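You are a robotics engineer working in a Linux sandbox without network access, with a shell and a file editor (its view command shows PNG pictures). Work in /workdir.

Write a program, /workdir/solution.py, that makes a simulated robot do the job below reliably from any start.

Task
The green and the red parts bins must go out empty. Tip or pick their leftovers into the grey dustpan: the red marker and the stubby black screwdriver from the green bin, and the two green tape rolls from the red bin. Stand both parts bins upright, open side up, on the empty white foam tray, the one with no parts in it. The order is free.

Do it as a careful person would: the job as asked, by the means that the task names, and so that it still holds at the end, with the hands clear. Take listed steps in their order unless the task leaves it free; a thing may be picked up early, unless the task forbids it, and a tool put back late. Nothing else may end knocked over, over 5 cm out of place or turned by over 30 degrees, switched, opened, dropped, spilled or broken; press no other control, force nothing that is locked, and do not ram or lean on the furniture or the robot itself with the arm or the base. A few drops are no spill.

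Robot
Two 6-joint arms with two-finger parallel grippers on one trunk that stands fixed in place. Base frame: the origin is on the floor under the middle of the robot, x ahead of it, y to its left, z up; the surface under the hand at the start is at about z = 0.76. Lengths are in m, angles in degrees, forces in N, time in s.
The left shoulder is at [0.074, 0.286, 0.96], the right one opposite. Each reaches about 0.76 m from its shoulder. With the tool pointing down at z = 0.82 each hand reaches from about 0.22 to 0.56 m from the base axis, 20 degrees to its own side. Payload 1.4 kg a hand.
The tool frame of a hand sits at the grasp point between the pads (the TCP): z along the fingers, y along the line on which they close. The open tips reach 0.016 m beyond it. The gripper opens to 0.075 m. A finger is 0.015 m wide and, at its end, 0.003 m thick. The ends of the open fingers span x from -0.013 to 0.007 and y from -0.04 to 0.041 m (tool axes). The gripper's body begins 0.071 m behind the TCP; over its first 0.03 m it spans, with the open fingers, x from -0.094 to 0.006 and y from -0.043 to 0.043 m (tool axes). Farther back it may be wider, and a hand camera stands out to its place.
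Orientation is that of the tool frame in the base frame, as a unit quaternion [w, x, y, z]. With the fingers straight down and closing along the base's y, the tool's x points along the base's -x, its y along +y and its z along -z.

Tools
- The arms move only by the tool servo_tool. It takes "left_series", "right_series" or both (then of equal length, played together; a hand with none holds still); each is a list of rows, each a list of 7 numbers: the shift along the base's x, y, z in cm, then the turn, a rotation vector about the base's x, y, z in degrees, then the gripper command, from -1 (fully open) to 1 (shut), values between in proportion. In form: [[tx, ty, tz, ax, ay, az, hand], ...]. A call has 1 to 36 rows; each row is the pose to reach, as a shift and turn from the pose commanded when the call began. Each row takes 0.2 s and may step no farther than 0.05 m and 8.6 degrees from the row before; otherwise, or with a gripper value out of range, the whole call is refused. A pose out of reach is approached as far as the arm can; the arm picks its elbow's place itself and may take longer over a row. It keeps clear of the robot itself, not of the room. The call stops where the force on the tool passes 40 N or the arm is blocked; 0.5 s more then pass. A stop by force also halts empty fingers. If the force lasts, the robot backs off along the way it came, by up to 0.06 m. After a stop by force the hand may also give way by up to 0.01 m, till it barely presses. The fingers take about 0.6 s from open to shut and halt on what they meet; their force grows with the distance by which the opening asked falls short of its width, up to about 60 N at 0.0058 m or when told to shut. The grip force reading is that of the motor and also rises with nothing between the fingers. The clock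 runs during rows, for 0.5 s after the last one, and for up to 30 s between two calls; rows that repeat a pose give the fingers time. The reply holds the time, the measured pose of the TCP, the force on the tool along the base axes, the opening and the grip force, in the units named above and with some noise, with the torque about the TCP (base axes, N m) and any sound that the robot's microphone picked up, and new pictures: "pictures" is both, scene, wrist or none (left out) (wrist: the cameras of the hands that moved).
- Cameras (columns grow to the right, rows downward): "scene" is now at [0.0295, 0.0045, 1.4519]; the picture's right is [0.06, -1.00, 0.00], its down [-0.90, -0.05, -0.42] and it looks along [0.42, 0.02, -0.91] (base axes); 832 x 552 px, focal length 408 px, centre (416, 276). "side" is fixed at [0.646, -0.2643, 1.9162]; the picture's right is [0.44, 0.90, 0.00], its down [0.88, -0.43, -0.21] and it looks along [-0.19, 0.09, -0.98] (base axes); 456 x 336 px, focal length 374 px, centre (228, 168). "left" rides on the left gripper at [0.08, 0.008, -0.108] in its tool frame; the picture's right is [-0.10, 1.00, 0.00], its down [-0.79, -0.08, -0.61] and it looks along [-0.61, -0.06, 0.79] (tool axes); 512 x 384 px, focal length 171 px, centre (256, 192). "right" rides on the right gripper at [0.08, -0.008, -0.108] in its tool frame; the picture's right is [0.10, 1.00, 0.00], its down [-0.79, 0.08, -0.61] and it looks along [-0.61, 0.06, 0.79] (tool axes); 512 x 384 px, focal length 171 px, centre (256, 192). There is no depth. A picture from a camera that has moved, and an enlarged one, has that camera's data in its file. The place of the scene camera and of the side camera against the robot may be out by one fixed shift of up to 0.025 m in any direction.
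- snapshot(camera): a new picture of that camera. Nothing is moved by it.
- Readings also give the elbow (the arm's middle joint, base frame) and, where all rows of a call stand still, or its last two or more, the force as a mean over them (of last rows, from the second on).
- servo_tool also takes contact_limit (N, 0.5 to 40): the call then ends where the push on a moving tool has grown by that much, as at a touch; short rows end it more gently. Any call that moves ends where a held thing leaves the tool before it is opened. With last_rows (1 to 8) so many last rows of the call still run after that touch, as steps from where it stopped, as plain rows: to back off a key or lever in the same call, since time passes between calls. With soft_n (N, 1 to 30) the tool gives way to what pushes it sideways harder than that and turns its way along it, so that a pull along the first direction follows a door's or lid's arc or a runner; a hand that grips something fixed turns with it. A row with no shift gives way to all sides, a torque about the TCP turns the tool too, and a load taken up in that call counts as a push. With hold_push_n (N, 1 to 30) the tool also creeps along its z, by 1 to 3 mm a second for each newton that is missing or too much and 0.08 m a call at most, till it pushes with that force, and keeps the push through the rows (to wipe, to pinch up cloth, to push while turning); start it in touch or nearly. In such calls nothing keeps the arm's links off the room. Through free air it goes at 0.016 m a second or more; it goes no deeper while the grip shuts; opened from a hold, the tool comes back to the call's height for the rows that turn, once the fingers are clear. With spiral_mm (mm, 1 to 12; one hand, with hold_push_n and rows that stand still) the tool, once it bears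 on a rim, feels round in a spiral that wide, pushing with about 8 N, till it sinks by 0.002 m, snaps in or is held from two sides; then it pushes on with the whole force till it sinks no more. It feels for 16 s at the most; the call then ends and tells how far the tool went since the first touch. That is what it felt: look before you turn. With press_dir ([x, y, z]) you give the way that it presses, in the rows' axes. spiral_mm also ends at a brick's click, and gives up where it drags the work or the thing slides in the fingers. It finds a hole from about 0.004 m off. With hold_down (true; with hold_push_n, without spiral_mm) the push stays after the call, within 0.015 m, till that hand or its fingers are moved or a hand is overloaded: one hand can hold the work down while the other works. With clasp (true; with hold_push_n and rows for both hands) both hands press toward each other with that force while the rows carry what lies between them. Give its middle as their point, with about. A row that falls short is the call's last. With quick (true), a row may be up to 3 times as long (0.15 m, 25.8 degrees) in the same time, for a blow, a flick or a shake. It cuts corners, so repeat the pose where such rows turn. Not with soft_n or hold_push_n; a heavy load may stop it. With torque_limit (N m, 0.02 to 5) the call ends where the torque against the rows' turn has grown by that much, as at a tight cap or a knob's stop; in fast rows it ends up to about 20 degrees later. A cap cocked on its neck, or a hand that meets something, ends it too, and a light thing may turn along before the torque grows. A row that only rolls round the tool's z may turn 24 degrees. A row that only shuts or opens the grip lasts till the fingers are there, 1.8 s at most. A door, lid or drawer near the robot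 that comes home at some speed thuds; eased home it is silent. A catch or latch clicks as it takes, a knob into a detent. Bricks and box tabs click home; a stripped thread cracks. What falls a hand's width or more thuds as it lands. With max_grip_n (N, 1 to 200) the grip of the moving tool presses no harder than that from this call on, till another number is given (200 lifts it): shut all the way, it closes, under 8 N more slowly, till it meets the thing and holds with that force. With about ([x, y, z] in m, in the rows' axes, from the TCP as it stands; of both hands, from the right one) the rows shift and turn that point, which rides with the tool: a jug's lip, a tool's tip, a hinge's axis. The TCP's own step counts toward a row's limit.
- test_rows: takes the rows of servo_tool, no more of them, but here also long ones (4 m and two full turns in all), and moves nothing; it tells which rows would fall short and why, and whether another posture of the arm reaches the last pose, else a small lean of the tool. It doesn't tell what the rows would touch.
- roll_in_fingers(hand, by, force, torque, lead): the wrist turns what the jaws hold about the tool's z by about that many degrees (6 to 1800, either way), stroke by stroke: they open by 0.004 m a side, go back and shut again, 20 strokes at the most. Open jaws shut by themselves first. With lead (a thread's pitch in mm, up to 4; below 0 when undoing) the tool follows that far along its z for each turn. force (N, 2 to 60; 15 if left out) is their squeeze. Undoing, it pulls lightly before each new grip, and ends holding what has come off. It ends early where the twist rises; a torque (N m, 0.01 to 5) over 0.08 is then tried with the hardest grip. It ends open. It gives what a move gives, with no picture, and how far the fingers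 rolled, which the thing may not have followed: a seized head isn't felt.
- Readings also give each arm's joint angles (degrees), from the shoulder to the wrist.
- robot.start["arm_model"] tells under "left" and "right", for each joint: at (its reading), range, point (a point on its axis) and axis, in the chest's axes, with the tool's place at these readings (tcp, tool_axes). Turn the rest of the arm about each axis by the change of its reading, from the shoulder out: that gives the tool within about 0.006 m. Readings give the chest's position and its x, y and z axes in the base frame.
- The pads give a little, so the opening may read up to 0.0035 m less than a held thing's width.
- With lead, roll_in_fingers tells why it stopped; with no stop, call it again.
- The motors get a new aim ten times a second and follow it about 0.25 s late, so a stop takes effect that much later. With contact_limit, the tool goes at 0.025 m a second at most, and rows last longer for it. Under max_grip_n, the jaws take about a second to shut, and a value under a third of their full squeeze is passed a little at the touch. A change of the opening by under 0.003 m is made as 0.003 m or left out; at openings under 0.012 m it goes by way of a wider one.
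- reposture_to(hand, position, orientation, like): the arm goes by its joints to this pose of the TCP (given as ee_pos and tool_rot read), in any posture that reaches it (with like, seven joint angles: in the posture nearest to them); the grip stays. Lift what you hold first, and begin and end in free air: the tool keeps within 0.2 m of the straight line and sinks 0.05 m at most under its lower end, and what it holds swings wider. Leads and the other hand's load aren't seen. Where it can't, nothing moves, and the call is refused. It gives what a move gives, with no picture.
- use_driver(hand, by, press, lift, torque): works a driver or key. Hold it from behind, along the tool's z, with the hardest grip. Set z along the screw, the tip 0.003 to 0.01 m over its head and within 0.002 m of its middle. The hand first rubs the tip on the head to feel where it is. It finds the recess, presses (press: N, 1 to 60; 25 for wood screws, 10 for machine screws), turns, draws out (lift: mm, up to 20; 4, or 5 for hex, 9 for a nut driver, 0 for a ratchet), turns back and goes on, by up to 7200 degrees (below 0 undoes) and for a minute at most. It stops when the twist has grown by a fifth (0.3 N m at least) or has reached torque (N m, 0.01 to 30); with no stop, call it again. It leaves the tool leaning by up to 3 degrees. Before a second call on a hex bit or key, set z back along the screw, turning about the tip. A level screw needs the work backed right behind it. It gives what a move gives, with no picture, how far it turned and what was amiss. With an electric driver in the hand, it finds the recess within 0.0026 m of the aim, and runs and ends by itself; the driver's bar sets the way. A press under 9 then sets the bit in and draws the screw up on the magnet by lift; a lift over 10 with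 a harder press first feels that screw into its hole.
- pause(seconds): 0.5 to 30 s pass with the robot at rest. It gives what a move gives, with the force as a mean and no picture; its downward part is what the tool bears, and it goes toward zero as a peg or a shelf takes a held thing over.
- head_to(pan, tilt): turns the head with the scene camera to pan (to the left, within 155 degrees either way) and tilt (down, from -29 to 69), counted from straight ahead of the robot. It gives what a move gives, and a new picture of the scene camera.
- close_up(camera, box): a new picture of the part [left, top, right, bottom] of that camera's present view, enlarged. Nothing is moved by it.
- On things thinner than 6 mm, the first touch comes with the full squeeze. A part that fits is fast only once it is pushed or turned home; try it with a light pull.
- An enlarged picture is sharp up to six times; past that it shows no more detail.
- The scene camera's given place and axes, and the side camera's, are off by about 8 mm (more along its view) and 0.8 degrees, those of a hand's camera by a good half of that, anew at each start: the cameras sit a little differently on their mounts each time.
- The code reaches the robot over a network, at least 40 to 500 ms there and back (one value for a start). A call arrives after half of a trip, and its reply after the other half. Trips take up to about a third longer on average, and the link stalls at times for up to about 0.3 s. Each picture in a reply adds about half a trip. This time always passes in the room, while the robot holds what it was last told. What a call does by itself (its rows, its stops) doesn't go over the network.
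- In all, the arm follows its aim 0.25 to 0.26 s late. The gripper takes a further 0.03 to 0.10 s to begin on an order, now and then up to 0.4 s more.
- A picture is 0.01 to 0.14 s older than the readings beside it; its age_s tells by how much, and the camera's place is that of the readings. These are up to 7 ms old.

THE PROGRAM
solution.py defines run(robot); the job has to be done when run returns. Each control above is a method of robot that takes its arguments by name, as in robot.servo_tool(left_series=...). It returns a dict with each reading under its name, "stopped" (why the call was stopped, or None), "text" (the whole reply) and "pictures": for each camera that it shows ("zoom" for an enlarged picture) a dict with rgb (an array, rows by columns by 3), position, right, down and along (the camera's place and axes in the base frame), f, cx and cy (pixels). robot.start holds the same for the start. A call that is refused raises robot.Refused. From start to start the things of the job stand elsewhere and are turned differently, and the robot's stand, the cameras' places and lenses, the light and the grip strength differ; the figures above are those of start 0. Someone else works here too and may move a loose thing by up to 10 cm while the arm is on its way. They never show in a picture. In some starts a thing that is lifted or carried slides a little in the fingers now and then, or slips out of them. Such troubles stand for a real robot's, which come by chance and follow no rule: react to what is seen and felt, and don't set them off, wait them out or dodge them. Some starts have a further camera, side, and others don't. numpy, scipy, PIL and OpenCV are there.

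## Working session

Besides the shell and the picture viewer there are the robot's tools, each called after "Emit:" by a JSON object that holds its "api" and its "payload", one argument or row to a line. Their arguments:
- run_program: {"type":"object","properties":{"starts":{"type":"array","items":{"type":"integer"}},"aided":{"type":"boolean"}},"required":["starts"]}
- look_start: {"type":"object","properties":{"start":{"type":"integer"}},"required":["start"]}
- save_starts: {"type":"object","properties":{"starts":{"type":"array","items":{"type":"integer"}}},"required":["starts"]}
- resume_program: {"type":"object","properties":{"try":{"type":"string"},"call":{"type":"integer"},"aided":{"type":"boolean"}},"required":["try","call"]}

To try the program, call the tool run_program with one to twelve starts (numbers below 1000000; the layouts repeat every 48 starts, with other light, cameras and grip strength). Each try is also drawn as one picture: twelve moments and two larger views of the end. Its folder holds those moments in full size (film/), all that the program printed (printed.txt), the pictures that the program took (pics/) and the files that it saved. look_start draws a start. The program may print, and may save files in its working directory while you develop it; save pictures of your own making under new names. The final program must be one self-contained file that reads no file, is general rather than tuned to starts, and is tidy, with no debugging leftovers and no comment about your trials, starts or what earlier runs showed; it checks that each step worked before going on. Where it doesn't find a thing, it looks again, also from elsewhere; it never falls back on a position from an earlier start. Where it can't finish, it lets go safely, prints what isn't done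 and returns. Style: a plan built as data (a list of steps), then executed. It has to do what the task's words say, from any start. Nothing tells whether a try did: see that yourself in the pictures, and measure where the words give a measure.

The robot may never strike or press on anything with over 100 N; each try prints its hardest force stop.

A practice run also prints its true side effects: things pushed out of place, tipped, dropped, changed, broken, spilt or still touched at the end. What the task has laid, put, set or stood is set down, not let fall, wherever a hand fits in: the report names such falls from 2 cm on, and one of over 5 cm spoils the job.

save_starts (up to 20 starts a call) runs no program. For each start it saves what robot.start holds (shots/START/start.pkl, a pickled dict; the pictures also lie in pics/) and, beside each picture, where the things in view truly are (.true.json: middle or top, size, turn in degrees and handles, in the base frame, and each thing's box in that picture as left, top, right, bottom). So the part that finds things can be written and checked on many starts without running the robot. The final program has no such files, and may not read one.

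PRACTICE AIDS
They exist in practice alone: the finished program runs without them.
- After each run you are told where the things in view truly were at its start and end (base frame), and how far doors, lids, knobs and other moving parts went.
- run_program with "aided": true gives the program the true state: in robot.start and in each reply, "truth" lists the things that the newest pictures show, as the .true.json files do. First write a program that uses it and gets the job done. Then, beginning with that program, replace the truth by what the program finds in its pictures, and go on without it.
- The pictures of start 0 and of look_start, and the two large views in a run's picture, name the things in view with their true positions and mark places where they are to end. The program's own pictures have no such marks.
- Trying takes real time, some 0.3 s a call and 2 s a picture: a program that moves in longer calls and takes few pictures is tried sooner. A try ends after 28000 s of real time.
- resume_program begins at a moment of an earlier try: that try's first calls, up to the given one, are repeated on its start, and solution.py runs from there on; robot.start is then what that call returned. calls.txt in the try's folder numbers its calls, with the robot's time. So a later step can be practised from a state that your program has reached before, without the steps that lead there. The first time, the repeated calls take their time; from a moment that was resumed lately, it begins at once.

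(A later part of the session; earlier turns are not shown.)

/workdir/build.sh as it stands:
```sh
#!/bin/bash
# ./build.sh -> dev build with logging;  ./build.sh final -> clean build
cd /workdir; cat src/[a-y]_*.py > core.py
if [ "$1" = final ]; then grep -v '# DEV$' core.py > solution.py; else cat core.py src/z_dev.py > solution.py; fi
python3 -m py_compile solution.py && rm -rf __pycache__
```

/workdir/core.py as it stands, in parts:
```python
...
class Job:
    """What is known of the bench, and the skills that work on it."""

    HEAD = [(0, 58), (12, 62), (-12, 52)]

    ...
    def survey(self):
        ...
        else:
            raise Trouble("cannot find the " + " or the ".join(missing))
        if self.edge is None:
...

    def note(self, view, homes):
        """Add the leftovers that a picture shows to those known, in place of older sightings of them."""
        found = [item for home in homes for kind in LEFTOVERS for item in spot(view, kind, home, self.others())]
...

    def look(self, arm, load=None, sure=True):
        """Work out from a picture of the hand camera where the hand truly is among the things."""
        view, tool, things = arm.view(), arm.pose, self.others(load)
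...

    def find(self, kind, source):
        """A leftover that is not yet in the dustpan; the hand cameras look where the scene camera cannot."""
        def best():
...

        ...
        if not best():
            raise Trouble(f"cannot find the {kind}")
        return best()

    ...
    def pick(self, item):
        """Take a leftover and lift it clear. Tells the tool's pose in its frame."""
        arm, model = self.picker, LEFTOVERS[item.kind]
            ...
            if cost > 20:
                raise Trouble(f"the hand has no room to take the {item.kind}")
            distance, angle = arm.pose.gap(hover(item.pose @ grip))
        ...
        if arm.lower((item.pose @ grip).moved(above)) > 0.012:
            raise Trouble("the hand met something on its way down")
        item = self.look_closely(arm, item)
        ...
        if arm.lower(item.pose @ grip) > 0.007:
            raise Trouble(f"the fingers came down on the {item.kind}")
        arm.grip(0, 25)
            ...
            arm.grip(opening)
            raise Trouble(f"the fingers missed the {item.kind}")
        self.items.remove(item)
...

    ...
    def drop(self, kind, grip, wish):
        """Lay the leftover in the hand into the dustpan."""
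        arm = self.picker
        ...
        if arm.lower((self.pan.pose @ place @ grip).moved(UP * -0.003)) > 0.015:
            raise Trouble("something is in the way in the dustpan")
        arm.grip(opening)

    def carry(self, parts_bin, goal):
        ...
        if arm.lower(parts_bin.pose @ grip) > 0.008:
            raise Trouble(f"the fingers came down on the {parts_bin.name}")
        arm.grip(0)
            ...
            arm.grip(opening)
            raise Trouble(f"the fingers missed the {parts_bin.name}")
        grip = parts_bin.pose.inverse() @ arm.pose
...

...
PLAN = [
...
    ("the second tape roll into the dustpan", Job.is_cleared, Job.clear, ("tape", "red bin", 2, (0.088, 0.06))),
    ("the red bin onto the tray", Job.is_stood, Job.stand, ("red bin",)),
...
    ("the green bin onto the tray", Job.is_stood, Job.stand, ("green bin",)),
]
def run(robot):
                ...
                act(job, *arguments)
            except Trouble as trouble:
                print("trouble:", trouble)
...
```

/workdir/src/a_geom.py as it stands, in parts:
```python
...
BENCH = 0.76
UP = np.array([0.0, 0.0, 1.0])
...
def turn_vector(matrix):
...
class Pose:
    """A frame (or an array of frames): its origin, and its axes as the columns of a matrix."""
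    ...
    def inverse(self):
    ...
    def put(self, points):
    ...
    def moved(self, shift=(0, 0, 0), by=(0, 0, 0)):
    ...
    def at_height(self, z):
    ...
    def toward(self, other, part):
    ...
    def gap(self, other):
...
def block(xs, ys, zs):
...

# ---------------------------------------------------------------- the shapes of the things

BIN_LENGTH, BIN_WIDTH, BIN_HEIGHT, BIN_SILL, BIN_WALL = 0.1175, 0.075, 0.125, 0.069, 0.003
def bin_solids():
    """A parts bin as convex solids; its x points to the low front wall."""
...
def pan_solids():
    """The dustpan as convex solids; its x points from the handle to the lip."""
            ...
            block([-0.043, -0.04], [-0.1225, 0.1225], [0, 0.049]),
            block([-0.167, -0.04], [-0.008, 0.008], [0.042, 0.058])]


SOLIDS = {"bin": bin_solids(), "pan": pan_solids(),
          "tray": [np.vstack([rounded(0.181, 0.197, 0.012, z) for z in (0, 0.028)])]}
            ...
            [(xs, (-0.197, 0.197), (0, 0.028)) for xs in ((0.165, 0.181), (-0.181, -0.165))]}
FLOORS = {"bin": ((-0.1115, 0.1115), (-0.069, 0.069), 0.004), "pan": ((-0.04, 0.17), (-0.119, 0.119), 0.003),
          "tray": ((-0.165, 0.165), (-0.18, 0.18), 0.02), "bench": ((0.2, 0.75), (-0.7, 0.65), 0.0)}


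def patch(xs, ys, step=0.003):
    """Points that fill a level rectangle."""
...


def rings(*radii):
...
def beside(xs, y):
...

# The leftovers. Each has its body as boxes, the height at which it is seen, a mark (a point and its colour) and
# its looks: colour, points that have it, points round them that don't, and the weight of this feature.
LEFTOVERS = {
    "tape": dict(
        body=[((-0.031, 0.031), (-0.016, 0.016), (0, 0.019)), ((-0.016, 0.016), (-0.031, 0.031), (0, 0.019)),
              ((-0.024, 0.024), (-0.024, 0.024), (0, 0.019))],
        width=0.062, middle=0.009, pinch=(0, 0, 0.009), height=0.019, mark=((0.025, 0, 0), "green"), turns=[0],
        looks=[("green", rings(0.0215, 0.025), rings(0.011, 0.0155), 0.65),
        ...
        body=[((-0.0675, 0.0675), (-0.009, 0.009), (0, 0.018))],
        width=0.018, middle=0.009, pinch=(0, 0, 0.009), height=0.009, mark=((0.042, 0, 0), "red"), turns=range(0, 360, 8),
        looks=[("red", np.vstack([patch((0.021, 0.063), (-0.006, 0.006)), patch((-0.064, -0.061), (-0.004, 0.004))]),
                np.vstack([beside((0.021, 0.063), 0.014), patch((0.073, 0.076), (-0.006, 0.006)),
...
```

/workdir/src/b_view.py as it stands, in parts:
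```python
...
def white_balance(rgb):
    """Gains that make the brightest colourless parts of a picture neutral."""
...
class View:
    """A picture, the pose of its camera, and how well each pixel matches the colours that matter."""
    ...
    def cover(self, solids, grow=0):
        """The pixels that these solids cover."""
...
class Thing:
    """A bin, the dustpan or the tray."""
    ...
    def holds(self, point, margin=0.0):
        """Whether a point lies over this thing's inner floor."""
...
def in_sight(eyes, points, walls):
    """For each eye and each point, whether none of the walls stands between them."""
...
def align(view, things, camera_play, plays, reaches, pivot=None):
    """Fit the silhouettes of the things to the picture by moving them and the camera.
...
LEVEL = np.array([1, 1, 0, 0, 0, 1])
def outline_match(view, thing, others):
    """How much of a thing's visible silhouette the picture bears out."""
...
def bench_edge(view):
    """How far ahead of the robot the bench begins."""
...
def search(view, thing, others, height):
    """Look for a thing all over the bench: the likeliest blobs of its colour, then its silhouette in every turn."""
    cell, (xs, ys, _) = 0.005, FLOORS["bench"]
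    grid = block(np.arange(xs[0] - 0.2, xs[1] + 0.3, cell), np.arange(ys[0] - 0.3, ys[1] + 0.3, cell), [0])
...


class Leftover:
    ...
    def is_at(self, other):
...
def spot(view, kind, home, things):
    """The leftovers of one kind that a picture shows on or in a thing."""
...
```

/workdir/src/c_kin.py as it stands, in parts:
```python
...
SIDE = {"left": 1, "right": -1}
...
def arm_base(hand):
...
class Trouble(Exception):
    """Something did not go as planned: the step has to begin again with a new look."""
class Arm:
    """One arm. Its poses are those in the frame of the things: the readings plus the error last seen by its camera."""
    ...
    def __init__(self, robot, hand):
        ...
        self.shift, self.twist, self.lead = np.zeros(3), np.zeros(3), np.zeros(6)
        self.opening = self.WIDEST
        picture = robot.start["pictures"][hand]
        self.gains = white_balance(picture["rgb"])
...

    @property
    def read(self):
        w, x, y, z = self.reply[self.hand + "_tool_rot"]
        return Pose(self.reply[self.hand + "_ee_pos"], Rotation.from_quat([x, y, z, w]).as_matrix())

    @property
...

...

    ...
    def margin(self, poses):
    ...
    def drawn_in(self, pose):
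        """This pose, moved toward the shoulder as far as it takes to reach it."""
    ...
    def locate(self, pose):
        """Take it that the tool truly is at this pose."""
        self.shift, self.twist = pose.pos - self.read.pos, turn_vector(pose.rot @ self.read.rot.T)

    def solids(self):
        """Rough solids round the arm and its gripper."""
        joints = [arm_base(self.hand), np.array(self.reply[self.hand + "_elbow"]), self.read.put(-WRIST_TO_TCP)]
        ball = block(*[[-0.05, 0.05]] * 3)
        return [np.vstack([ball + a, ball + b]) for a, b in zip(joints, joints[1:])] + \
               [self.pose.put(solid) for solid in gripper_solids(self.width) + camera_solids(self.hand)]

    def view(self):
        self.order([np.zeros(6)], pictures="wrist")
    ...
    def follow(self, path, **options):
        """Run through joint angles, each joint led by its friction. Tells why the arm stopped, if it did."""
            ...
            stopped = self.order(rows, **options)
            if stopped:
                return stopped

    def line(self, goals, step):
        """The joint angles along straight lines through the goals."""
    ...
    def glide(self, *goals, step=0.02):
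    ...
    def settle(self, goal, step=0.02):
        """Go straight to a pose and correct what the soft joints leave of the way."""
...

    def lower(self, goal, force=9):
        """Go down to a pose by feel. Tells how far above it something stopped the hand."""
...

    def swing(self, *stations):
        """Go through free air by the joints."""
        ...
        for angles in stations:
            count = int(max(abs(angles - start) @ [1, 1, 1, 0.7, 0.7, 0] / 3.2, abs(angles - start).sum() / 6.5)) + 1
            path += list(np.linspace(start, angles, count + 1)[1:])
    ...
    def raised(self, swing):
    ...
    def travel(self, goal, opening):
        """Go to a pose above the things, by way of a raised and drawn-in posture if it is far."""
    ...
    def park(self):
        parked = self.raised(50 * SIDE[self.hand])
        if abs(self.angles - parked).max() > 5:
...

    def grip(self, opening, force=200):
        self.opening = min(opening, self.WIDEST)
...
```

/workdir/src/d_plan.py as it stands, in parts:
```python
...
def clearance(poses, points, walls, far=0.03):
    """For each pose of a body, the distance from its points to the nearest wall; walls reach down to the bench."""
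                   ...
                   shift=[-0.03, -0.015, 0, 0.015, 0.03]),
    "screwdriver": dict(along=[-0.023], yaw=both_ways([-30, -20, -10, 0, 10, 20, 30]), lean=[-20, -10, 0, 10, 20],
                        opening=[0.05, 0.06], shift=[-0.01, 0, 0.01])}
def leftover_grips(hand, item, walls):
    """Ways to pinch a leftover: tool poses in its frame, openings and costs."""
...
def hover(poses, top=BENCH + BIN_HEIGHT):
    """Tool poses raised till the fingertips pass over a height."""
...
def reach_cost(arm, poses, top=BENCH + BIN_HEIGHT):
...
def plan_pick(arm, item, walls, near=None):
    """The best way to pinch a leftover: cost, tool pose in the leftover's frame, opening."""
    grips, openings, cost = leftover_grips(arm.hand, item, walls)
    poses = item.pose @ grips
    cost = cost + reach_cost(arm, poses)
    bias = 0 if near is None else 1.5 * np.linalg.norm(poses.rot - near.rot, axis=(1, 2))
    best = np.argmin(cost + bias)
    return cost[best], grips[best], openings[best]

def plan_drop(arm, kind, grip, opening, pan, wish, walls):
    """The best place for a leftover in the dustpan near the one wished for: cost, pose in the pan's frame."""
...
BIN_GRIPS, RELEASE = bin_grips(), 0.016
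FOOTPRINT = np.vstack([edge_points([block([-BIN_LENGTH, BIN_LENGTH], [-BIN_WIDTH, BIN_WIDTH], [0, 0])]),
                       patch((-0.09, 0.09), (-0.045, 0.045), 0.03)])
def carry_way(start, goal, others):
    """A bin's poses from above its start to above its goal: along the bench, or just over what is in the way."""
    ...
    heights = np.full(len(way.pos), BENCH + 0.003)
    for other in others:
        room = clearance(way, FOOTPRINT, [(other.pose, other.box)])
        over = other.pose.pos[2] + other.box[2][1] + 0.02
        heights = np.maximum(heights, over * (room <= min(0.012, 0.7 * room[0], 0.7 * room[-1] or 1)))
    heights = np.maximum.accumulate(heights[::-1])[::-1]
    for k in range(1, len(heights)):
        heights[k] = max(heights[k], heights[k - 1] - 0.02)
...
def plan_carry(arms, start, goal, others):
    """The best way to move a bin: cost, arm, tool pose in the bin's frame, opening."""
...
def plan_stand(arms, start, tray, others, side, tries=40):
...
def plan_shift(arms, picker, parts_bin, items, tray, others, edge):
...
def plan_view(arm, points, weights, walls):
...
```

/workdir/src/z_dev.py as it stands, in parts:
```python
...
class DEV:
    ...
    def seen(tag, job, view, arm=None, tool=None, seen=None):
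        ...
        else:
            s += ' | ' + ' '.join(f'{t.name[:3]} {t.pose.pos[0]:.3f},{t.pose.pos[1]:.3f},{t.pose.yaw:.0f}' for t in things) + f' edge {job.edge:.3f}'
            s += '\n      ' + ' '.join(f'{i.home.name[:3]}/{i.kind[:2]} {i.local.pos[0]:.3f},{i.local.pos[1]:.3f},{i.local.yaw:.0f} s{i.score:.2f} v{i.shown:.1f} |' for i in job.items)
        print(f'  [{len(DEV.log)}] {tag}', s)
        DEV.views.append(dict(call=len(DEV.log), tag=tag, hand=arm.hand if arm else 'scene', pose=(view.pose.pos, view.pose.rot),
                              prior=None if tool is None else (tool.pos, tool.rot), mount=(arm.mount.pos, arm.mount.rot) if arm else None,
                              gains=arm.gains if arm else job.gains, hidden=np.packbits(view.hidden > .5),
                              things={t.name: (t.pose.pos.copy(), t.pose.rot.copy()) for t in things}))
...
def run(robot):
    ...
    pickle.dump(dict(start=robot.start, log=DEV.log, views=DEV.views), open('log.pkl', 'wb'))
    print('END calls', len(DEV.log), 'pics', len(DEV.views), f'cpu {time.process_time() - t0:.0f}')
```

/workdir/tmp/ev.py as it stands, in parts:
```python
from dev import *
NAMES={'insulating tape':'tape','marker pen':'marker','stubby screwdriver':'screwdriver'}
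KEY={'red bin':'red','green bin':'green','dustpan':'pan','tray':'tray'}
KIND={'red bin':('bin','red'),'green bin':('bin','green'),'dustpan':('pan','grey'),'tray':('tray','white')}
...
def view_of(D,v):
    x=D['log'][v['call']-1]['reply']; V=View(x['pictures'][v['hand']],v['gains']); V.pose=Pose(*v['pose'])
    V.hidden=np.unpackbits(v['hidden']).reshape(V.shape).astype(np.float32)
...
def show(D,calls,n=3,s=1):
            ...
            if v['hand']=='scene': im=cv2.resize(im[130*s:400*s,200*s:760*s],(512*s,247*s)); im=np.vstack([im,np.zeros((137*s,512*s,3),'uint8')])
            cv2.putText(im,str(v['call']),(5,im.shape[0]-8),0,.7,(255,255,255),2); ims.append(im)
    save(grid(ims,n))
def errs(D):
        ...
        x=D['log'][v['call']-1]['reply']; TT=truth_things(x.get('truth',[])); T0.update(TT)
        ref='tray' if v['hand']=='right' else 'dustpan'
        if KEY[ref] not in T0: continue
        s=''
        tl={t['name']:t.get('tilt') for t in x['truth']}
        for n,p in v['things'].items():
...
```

```bash
cd /workdir && python3 - <<'E'
s=open('src/a_geom.py').read()
s=s.replace("block([-0.167, -0.04], [-0.008, 0.008], [0.042, 0.058])]","np.vstack([rings(0.011)[:, [2, 0, 1]] + [x, 0, 0.051] for x in (-0.167, -0.04)])]")
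# move the small helpers up
h=s[s.index('def patch('):s.index('# The leftovers.')]
s=s.replace(h,'').replace('# ---------------------------------------------------------------- the shapes of the things',h+'# ---------------------------------------------------------------- the shapes of the things')
s=s.replace('''"pan": ((-0.04, 0.17), (-0.119, 0.119), 0.003),''','''"pan": ((-0.04, 0.12), (-0.119, 0.119), 0.003),''')
s=s.replace('''"bench": ((0.2, 0.75), (-0.7, 0.65), 0.0)}''','''"bench": ((0.0, 0.3), (-0.3, 0.65), 0.0)}
WORK_AREA = ((0.2, 0.75), (-0.7, 0.65))''')
s=s.replace('''SOLIDS = {"bin": bin_solids(), "pan": pan_solids(),''','''SOLIDS = {"bin": bin_solids(), "pan": pan_solids(), "bench": [block([0, 1], [-1, 1], [0])],''')
old=s[s.index('        looks=[("red"'):s.index('    "screwdriver": dict(')]
new='''        looks=[("red", np.vstack([patch((0.031, 0.064), (-0.006, 0.006)), patch((-0.064, -0.061), (-0.004, 0.004))]),
                np.vstack([beside((0.031, 0.064), 0.014), patch((0.073, 0.076), (-0.006, 0.006)),
                           patch((0.009, 0.018), (-0.006, 0.006))]), 0.5),
               ("white", patch((-0.05, 0.02), (-0.005, 0.005)), patch((0.031, 0.049), (-0.006, 0.006)), 0.25),
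               ("white", patch((-0.05, 0.02), (-0.006, 0.006)), beside((-0.05, 0.02), 0.014), 0.25)]),
'''
s=s.replace(old,new).replace('mark=((0.042, 0, 0), "red")','mark=((0.047, 0, 0), "red")')
open('src/a_geom.py','w').write(s)

s=open('src/b_view.py').read()
s=s.replace('cell, (xs, ys, _) = 0.005, FLOORS["bench"]','cell, (xs, ys) = 0.005, WORK_AREA')
open('src/b_view.py','w').write(s)

s=open('src/c_kin.py').read()
s=s.replace("        self.opening = self.WIDEST\n","        self.opening, self.located_at = self.WIDEST, np.full(3, 9.0)\n")
s=s.replace('''turn_vector(pose.rot @ self.read.rot.T)

''','''turn_vector(pose.rot @ self.read.rot.T)
        self.located_at = pose.pos

    @property
    def doubt(self):
        """The likely error of the tool's pose, which grows with the way since it was last seen."""
        way = min(np.linalg.norm(self.pose.pos - self.located_at), 0.35)
        return np.repeat([0.003 + 0.04 * way, 1 + 6 * way], 3)

''')
s=s.replace('''            if stopped:
                return stopped
''','''            if stopped:
                self.lead = np.zeros(6)
                return stopped
''')
old=s[s.index('    def lower(self'):s.index('    def swing(self')]
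new='''    def lower(self, goal):
        """Go down to a pose slowly. Tells how far above it something stopped the hand.

        The joints' friction can end the move as a touch does, so a touch counts when it comes again in one place.
        """
        last = np.inf
        for _ in range(4):
            stopped = self.follow(self.line([goal], 0.005), contact_limit=20)
            left = self.pose.pos[2] - goal.pos[2]
            print("   lower", stopped and stopped[:60], np.round(self.pose.pos - goal.pos, 4), self.reply[self.hand + "_contact_force"])  # DEV
            if not stopped or left < 0.004 or last - left < 0.004:
                break
            last = left
        return left

'''
s=s.replace(old,new)
s=s.replace("@ [1, 1, 1, 0.7, 0.7, 0] / 3.2, abs(angles - start).sum() / 6.5)","@ [1, 1, 1, 0.5, 0.5, 0] / 4.5, abs(angles - start).sum() / 7)")
s=s.replace("self.raised(50 * SIDE[self.hand])","self.raised({\"left\": 35, \"right\": -55}[self.hand])")
s=s.replace('''    def grip(self''','''    @property
    def loaded(self):
        return self.opening == 0 and self.width > 0.0012

    def grip(self''')
open('src/c_kin.py','w').write(s)

s=open('src/d_plan.py').read()
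old=s[s.index('    for other in others:\n        room = clearance(way'):s.index('    heights = np.maximum.accumulate')]
new='''    for other in others:
        room = clearance(way, FOOTPRINT, [(other.pose, other.box)], 0.06)
        if np.any(room <= min(0.012, 0.7 * room[0], 0.7 * room[-1] or 1)):
            near = room <= min(0.04, 0.7 * room[-1])
            heights = np.maximum(heights, near * (other.pose.pos[2] + other.box[2, 1] + 0.025))
'''
s=s.replace(old,new)
s=s.replace('''    """The best way to pinch a leftover: cost, tool pose in the leftover's frame, opening."""
    grips, openings, cost = leftover_grips(arm.hand, item, walls)
    poses = item.pose @ grips
    cost = cost + reach_cost(arm, poses)
''','''    """The best way to pinch a leftover: cost, the part of it due to reach, tool pose in its frame, opening."""
    grips, openings, anywhere = leftover_grips(arm.hand, item, walls)
    poses = item.pose @ grips
    cost = anywhere + reach_cost(arm, poses)
''').replace("return cost[best], grips[best], openings[best]","return cost[best], cost[best] - anywhere.min(), grips[best], openings[best]")
open('src/d_plan.py','w').write(s)
E
cat > src/e_job.py <<'E'


# ---------------------------------------------------------------- the job

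class Job:
    """What is known of the bench, and the skills that work on it."""

    HEAD = [(0, 58), (12, 62), (-12, 52)]

    def __init__(self, robot):
        self.robot, self.arms = robot, [Arm(robot, hand) for hand in SIDE]
        self.things = {name: Thing(name, kind, colour) for name, kind, colour in THINGS}
        self.pan, self.tray, self.bench = self.things["dustpan"], self.things["tray"], Thing("bench", "bench", "bench")
        self.bins = [thing for thing in self.things.values() if thing.kind == "bin"]
        self.items, self.head, self.overview, self.scene_fix, self.gains = [], None, None, None, None
        self.refuge, self.fresh = None, False

    def others(self, thing=None):
        return [other for other in self.things.values() if other is not thing and other.pose is not None]

    def walls(self, but=None):
        return [wall for thing in self.others() + self.items if thing is not but for wall in thing.walls()]

    @property
    def picker(self):
        return min(self.arms, key=lambda arm: np.linalg.norm(arm_base(arm.hand) - self.pan.pose.pos))

    def level_under(self, thing, point):
        on_tray = thing.kind == "bin" and self.tray.pose is not None and self.tray.holds(point)
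        return BENCH + FLOORS["tray"][2] * on_tray

    # ---- seeing

    def scene_view(self, picture):
        if self.gains is None:
            self.gains = white_balance(picture["rgb"])
        view = View(picture, self.gains)
        view.pose = view.pose @ (self.scene_fix or Pose())
        view.hidden = view.cover([solid for arm in self.arms for solid in arm.solids()], int(0.02 * view.f))
        return view

    def track(self, view, things):
        """Follow things in a scene picture, and search for those that have gone. Tells which are missing."""
        missing = []
        for thing in things:
            if thing.pose is not None:
                trial = Thing(thing.name, thing.kind, thing.colour, thing.pose)
                align(view, [trial], np.zeros(6), [LEVEL * [0.02, 0.02, 0, 0, 0, 8]], [8, 5, 3, 3])
                if outline_match(view, trial, self.others(thing)) > 0.6:
                    thing.pose = trial.pose
                    continue
            score, pose = search(view, thing, self.others(thing), lambda point: self.level_under(thing, point))
            print("   search", thing.name, round(score, 2))  # DEV
            if score > 0.4:
                thing.pose = pose.at_height(self.level_under(thing, pose.pos))
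            else:
                missing.append(thing.name)
        return missing

    def survey(self, things=None):
        """Find the things and the leftovers in sight with the scene camera."""
        for head in self.HEAD:
            reply = self.robot.snapshot(camera="scene") if head == self.head else self.robot.head_to(pan=head[0], tilt=head[1])
            self.head, view = head, self.scene_view(reply["pictures"]["scene"])
            self.overview, missing = view, self.track(view, things or self.things.values())
            if not missing:
                break
        else:
            raise Trouble("cannot find the " + " or the ".join(missing))
        if things is None:
            given, play = view.pose, [0.015] * 3 + [0.8] * 3 if self.scene_fix is None else np.zeros(6)
            align(view, self.others(), play, [LEVEL * [0.05, 0.05, 0, 0, 0, 10]] * 4, [8, 5, 3, 3, 3])
            if self.scene_fix is None:
                self.scene_fix, self.bench.pose = given.inverse() @ view.pose, Pose([bench_edge(view), 0, BENCH])
            self.items, self.fresh = [], True
            self.note(view, self.bins + [self.pan])
            DEV.seen("survey", self, view)  # DEV

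    def note(self, view, homes):
        """Add the leftovers that a picture shows to those known, in place of older sightings of them."""
        found = [item for home in homes for kind in LEFTOVERS for item in spot(view, kind, home, self.others())]
        self.items = found + [old for old in self.items if not any(new.is_at(old) for new in found)]
        return found

    def look(self, arm):
        """Work out from a picture of the hand camera where the hand truly is among the things."""
        view, tool, things = arm.view(), arm.pose, self.others()
        for again in (False, True):
            firsts, view.pose = [thing.pose for thing in things], tool @ arm.mount
            align(view, things, arm.doubt, [LEVEL * [0.002, 0.002, 0, 0, 0, 0.5]] * 4, [30, 24, 18, 12, 8, 5], tool.pos)
            align(view, things, arm.doubt / 3, [LEVEL * [0.003, 0.003, 0, 0, 0, 1]] * 4, [8, 5, 3, 3, 3], tool.pos)
            DEV.seen("look", self, view, arm, tool, view.pose @ arm.mount.inverse())  # DEV
            lost = [thing for thing in things if thing.seen > 40 and thing.match < 0.35]
            if not lost:
                arm.locate(view.pose @ arm.mount.inverse())
                return view
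            for thing, pose in zip(things, firsts):
                thing.pose = pose
            if again or not arm.loaded:
                raise Trouble(f"the {lost[0].name} is not where it was")
            self.survey(lost)

    def watch(self, arm, parts_bin, grip):
        """Work out from an enlarged scene picture where the bin in the hand truly is."""
        parts_bin.pose, things = arm.pose @ grip.inverse(), self.others()
        pixels = self.overview.pixels(np.vstack(parts_bin.solids() + self.tray.solids()))
        low, high = np.maximum(pixels.min(0) - 25, 0), np.minimum(pixels.max(0) + 25, self.overview.shape[::-1])
        view = self.scene_view(self.robot.close_up(camera="scene", box=[*map(int, low), *map(int, high)])["pictures"]["zoom"])
        plays = [[0.015, 0.015, 0.006, 4, 4, 4] if thing is parts_bin else LEVEL * [0.004, 0.004, 0, 0, 0, 1] for thing in things]
        align(view, things, np.zeros(6), plays, [36, 28, 20, 14, 8, 5, 3, 3])
        DEV.seen("watch", self, view, arm, arm.pose, parts_bin.pose @ grip)  # DEV
        if parts_bin.match < 0.35:
            raise Trouble(f"the {parts_bin.name} is not in the hand as it was")
        arm.locate(parts_bin.pose @ grip)
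        lost = [thing for thing in self.others(parts_bin) if thing.seen > 60 and thing.match < 0.35]
        if lost:
            self.survey(lost)

    def find(self, kind, source):
        """A leftover that is not yet in the dustpan; the hand cameras look where the scene camera cannot."""
        def best():
            loose = [item for item in self.items if item.kind == kind and item.home is not self.pan]
            return max(loose, key=lambda item: item.score + (item.home is source), default=None)

        for home in sorted(self.bins, key=lambda home: home is not source):
            xs, ys, floor = FLOORS[home.kind]
            points = home.pose.put(patch(np.add(xs, [0.025, -0.025]), np.add(ys, [0.025, -0.025]), 0.02) + UP * 0.02)
            weights = np.where(in_sight(self.overview.pose.pos[None], points, self.walls())[0], 0.2, 1.0)
            for _ in range(2):
                if best():
                    return best()
                views = [(*plan_view(arm, points, weights, self.walls()), arm) for arm in self.arms]
                worth, pose, shown, arm = max(views, key=lambda view: view[0] * (1.3 if view[3] is self.picker else 1))
                if worth < 1:
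                    break
                self.go(arm, pose, arm.WIDEST)
                self.note(self.look(arm), [home])
                weights = weights * ~shown + 1e-3
        if not best():
            raise Trouble(f"cannot find the {kind}")
        return best()

    # ---- moving

    def go(self, arm, pose, opening):
        self.fresh = False
        for other in self.arms:
            if other is not arm:
                other.park()
        arm.travel(pose, opening)

    def withdraw(self):
        """Put down what a hand still holds, and take the hands up and out of the way."""
        for arm in self.arms:
            if arm.loaded:
                above, rest = self.refuge
                try:
                    arm.glide(arm.drawn_in(arm.pose.at_height(max(arm.pose.pos[2], above.pos[2]))), above, step=0.012)
                except Trouble:
                    rest = arm.pose.at_height(rest.pos[2])
                arm.lower(rest)
            if arm.opening == 0:
                arm.grip(arm.width + 0.014)
            near = [thing for thing in self.others() if np.linalg.norm(thing.pose.pos - arm.pose.pos) < 0.3]
            top = max([thing.pose.pos[2] + thing.box[2, 1] for thing in near], default=BENCH + BIN_HEIGHT)
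            way = arm.pose.toward(hover(arm.pose, top), np.linspace(0, 1, 12))
            way = way[arm.margin(way) > 0.05]
            if len(way.pos) and way.pos[-1, 2] > arm.pose.pos[2] + 0.01:
                arm.glide(way[-1], step=0.015)
            arm.park()

    def pick(self, item):
        """Take a leftover and lift it clear. Tells the tool's pose in its frame."""
        arm, model = self.picker, LEFTOVERS[item.kind]
        _, _, grip, opening = plan_pick(arm, item, self.walls(item))
        self.go(arm, hover(item.pose @ grip), opening)
        for _ in range(4):
            found = [new for new in self.note(self.look(arm), [item.home]) if new.kind == item.kind]
            if not found:
                raise Trouble(f"the {item.kind} is not where it was")
            item = min(found, key=lambda new: np.linalg.norm(new.pose.pos - item.pose.pos))
            cost, _, grip, arm.opening = plan_pick(arm, item, self.walls(item), arm.pose)
            print("   pick", item.kind, round(cost, 1), arm.opening)  # DEV
            if cost > 20:
                raise Trouble(f"the hand has no room to take the {item.kind}")
            distance, angle = arm.pose.gap(hover(item.pose @ grip))
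            arm.settle(hover(item.pose @ grip))
            if distance < 0.012 and angle < 6:
                break
        above = UP * (model["body"][0][2][1] + 0.01)
        if arm.lower((item.pose @ grip).moved(above)) > 0.01:
            raise Trouble("the hand met something on its way down")
        self.look(arm)
        arm.settle((item.pose @ grip).moved(above), 0.005)
        if arm.lower(item.pose @ grip) > 0.007:
            raise Trouble(f"the fingers came down on the {item.kind}")
        opening, self.refuge = arm.opening, (hover(arm.pose), arm.pose)
        arm.grip(0, 25)
        print("   width", arm.width)  # DEV
        if abs(arm.width - model["width"]) > 0.006:
            arm.grip(opening)
            raise Trouble(f"the fingers missed the {item.kind}")
        self.items.remove(item)
        grip = item.pose.inverse() @ arm.pose
        grip = grip.moved(-grip.rot[:, 1] * ((grip.pos - model["pinch"]) @ grip.rot[:, 1]))
        arm.glide(hover(arm.pose), step=0.012)
        return grip

    def drop(self, kind, grip, wish):
        """Lay the leftover in the hand into the dustpan."""
        arm = self.picker
        opening = min(LEFTOVERS[kind]["width"] + 0.014, arm.WIDEST)
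        cost, place = plan_drop(arm, kind, grip, opening, self.pan, wish, self.walls())
        arm.glide(arm.drawn_in(hover(self.pan.pose @ place @ grip)))
        self.note(self.look(arm), [self.pan])
        cost, place = plan_drop(arm, kind, grip, opening, self.pan, wish, self.walls())
        print("   drop", kind, round(cost, 1), place.pos, place.yaw)  # DEV
        rest = self.pan.pose @ place @ grip
        self.refuge = (rest.moved(UP * 0.07), rest)
        arm.glide(rest.moved(UP * 0.07))
        self.look(arm)
        rest = self.pan.pose @ place @ grip
        arm.settle(rest.moved(UP * 0.055), 0.008)
        if arm.lower(rest.moved(UP * -0.003)) > 0.025:
            raise Trouble("something is in the way in the dustpan")
        arm.grip(opening)

    def take(self, arm, parts_bin, grip, opening):
        """Take a bin by a side wall. Tells the tool's pose in its frame."""
        self.go(arm, (parts_bin.pose @ grip).moved(UP * 0.065), opening)
        for attempt in range(3):
            self.look(arm)
            above = (parts_bin.pose @ grip).moved(UP * 0.048)
            distance, angle = arm.pose.gap(above)
            arm.settle(above)
            if attempt and distance < 0.006:
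                break
        if arm.lower(parts_bin.pose @ grip) > 0.008:
            raise Trouble(f"the fingers came down on the {parts_bin.name}")
        arm.grip(0)
        print("   width", arm.width)  # DEV
        if not 0.0012 < arm.width < 0.007:
            arm.grip(opening)
            raise Trouble(f"the fingers missed the {parts_bin.name}")
        grip = parts_bin.pose.inverse() @ arm.pose
        grip.pos[1] = np.sign(grip.pos[1]) * (BIN_WIDTH - 0.002)
        return grip

    def carry(self, parts_bin, base, place):
        """Slide or lift a bin to a place on the bench or the tray."""
        others = self.others(parts_bin)
        cost, arm, grip, opening = plan_carry(self.arms, parts_bin.pose, base.pose @ place, others)
        print("   carry", parts_bin.name, round(cost, 1), arm.hand, grip.pos, opening, place.pos, place.yaw)  # DEV
        grip = self.take(arm, parts_bin, grip, opening)
        way = carry_way(parts_bin.pose, base.pose @ place, others)
        self.refuge = (way[0] @ grip, arm.pose)
        if way.pos[0, 2] > parts_bin.pose.pos[2] + 0.01:
            arm.glide(way[0] @ grip, step=0.012)
            self.watch(arm, parts_bin, grip)
        short = np.linalg.norm((way.pos - way.pos[-1])[:, :2], axis=1) > 0.025
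        if short.any():
            arm.glide(*[way[k] @ grip for k in np.flatnonzero(short)], step=0.03)
            self.watch(arm, parts_bin, grip)
        for _ in range(3):
            above = (base.pose @ place).at_height(way.pos[-1, 2])
            arm.settle(above @ grip, 0.008)
            self.watch(arm, parts_bin, grip)
            distance, angle = parts_bin.pose.gap(above)
            if distance < 0.007 and angle < 2.5:
                break
        goal = base.pose @ place
        self.refuge = (above @ grip, goal @ grip)
        if above.pos[2] > goal.pos[2] + 0.02:
            arm.settle(goal.moved(UP * 0.016) @ grip, 0.005)
        if arm.lower(goal.moved(UP * -0.004) @ grip) > 0.02:
            raise Trouble(f"something is under the {parts_bin.name}")
        arm.grip(RELEASE)
        parts_bin.pose = goal

    def make_room(self, parts_bin):
        """Move a bin to where it can be emptied and taken on from. Tells whether there was a better place."""
        items = [item for item in self.items if item.home is parts_bin]
        _, goal = plan_shift(self.arms, self.picker, parts_bin, items, self.tray, self.others(parts_bin), self.bench.pose.pos[0])
        if goal is None or np.all(np.less(goal.gap(parts_bin.pose), [0.015, 7])):
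            return False
        self.carry(parts_bin, self.bench, self.bench.pose.inverse() @ goal)
        return True

    # ---- the steps

    def is_cleared(self, kind, source, count, wish):
        return sum(item.kind == kind and item.home is self.pan for item in self.items) >= count

    def clear(self, kind, source, count, wish):
        item = self.find(kind, self.things[source])
        cost, stretch, _, _ = plan_pick(self.picker, item, self.walls(item))
        if stretch > 0.7 and item.home.kind == "bin" and self.make_room(item.home):
            return
        if cost > 20:
            raise Trouble(f"the hand cannot get at the {kind}")
        self.drop(kind, self.pick(item), wish)

    def is_stood(self, name):
        return all(self.tray.holds(point, -0.003) for point in self.things[name].pose.put(FOOTPRINT * 0.97))

    def stand(self, name):
        parts_bin = self.things[name]
        cost, slot = plan_stand(self.arms, parts_bin.pose, self.tray, self.others(parts_bin), SIDE[self.picker.hand])
        if cost > 4 and self.make_room(parts_bin):
            return
        if cost > 20:
            raise Trouble(f"no hand can take the {name} to the tray")
        self.carry(parts_bin, self.tray, self.tray.pose.inverse() @ slot)


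THINGS = [("tray", "tray", "white"), ("red bin", "bin", "red"), ("green bin", "bin", "green"), ("dustpan", "pan", "grey")]

# Each step: what it is for, its test, its action, and their arguments.
PLAN = [
    ("the first tape roll into the dustpan", Job.is_cleared, Job.clear, ("tape", "red bin", 1, (0.018, 0.06))),
    ("the second tape roll into the dustpan", Job.is_cleared, Job.clear, ("tape", "red bin", 2, (0.088, 0.06))),
    ("the red bin onto the tray", Job.is_stood, Job.stand, ("red bin",)),
    ("the marker into the dustpan", Job.is_cleared, Job.clear, ("marker", "green bin", 1, (0.05, -0.015))),
    ("the screwdriver into the dustpan", Job.is_cleared, Job.clear, ("screwdriver", "green bin", 1, (0.045, -0.07))),
    ("the green bin onto the tray", Job.is_stood, Job.stand, ("green bin",)),
]


def run(robot):
    job = Job(robot)
    for purpose, is_done, act, arguments in PLAN:
        for attempt in range(4):
            try:
                if not job.fresh:
                    job.withdraw()
                    job.survey()
                if is_done(job, *arguments):
                    break
                if attempt == 3:
                    return print("GAVE UP")
                print("step:", purpose)
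                act(job, *arguments)
            except Trouble as trouble:
                print("trouble:", trouble)
                job.fresh = False
E
python3 - <<'E'
s=open('/workdir/src/z_dev.py').read()
s=s.replace("job.edge","job.bench.pose.pos[0]").replace("hand=arm.hand if arm else 'scene'","hand={'look':arm and arm.hand,'survey':'scene','watch':'zoom'}[tag]").replace("gains=arm.gains if arm else job.gains","gains=arm.gains if tag=='look' else job.gains")
s=s.replace("print(f'  [{len(DEV.log)}] {tag}', s)","print(f'  [{len(DEV.log)}] {tag}', s)")
s=s.replace("    print('END calls'","    print('END calls'").replace("f'cpu {time.process_time() - t0:.0f}')","f'cpu {time.process_time() - t0:.0f}')\n    print(('.' * 99 + '\\n') * 0, end='')")
open('/workdir/src/z_dev.py','w').write(s)
s=open('/workdir/tmp/ev.py').read()
s=s.replace("ref='tray' if v['hand']=='right' else 'dustpan'","ref='tray' if v['hand'] in('right','zoom') else 'dustpan'").replace("            cv2.putText","            if v['hand']=='zoom': im=cv2.resize(im,(512*s,384*s))\n            cv2.putText").replace("for t in x['truth']}","for t in x.get('truth',[])}")
open('/workdir/tmp/ev.py','w').write(s)
E
./build.sh
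```

```text
(no output)
```

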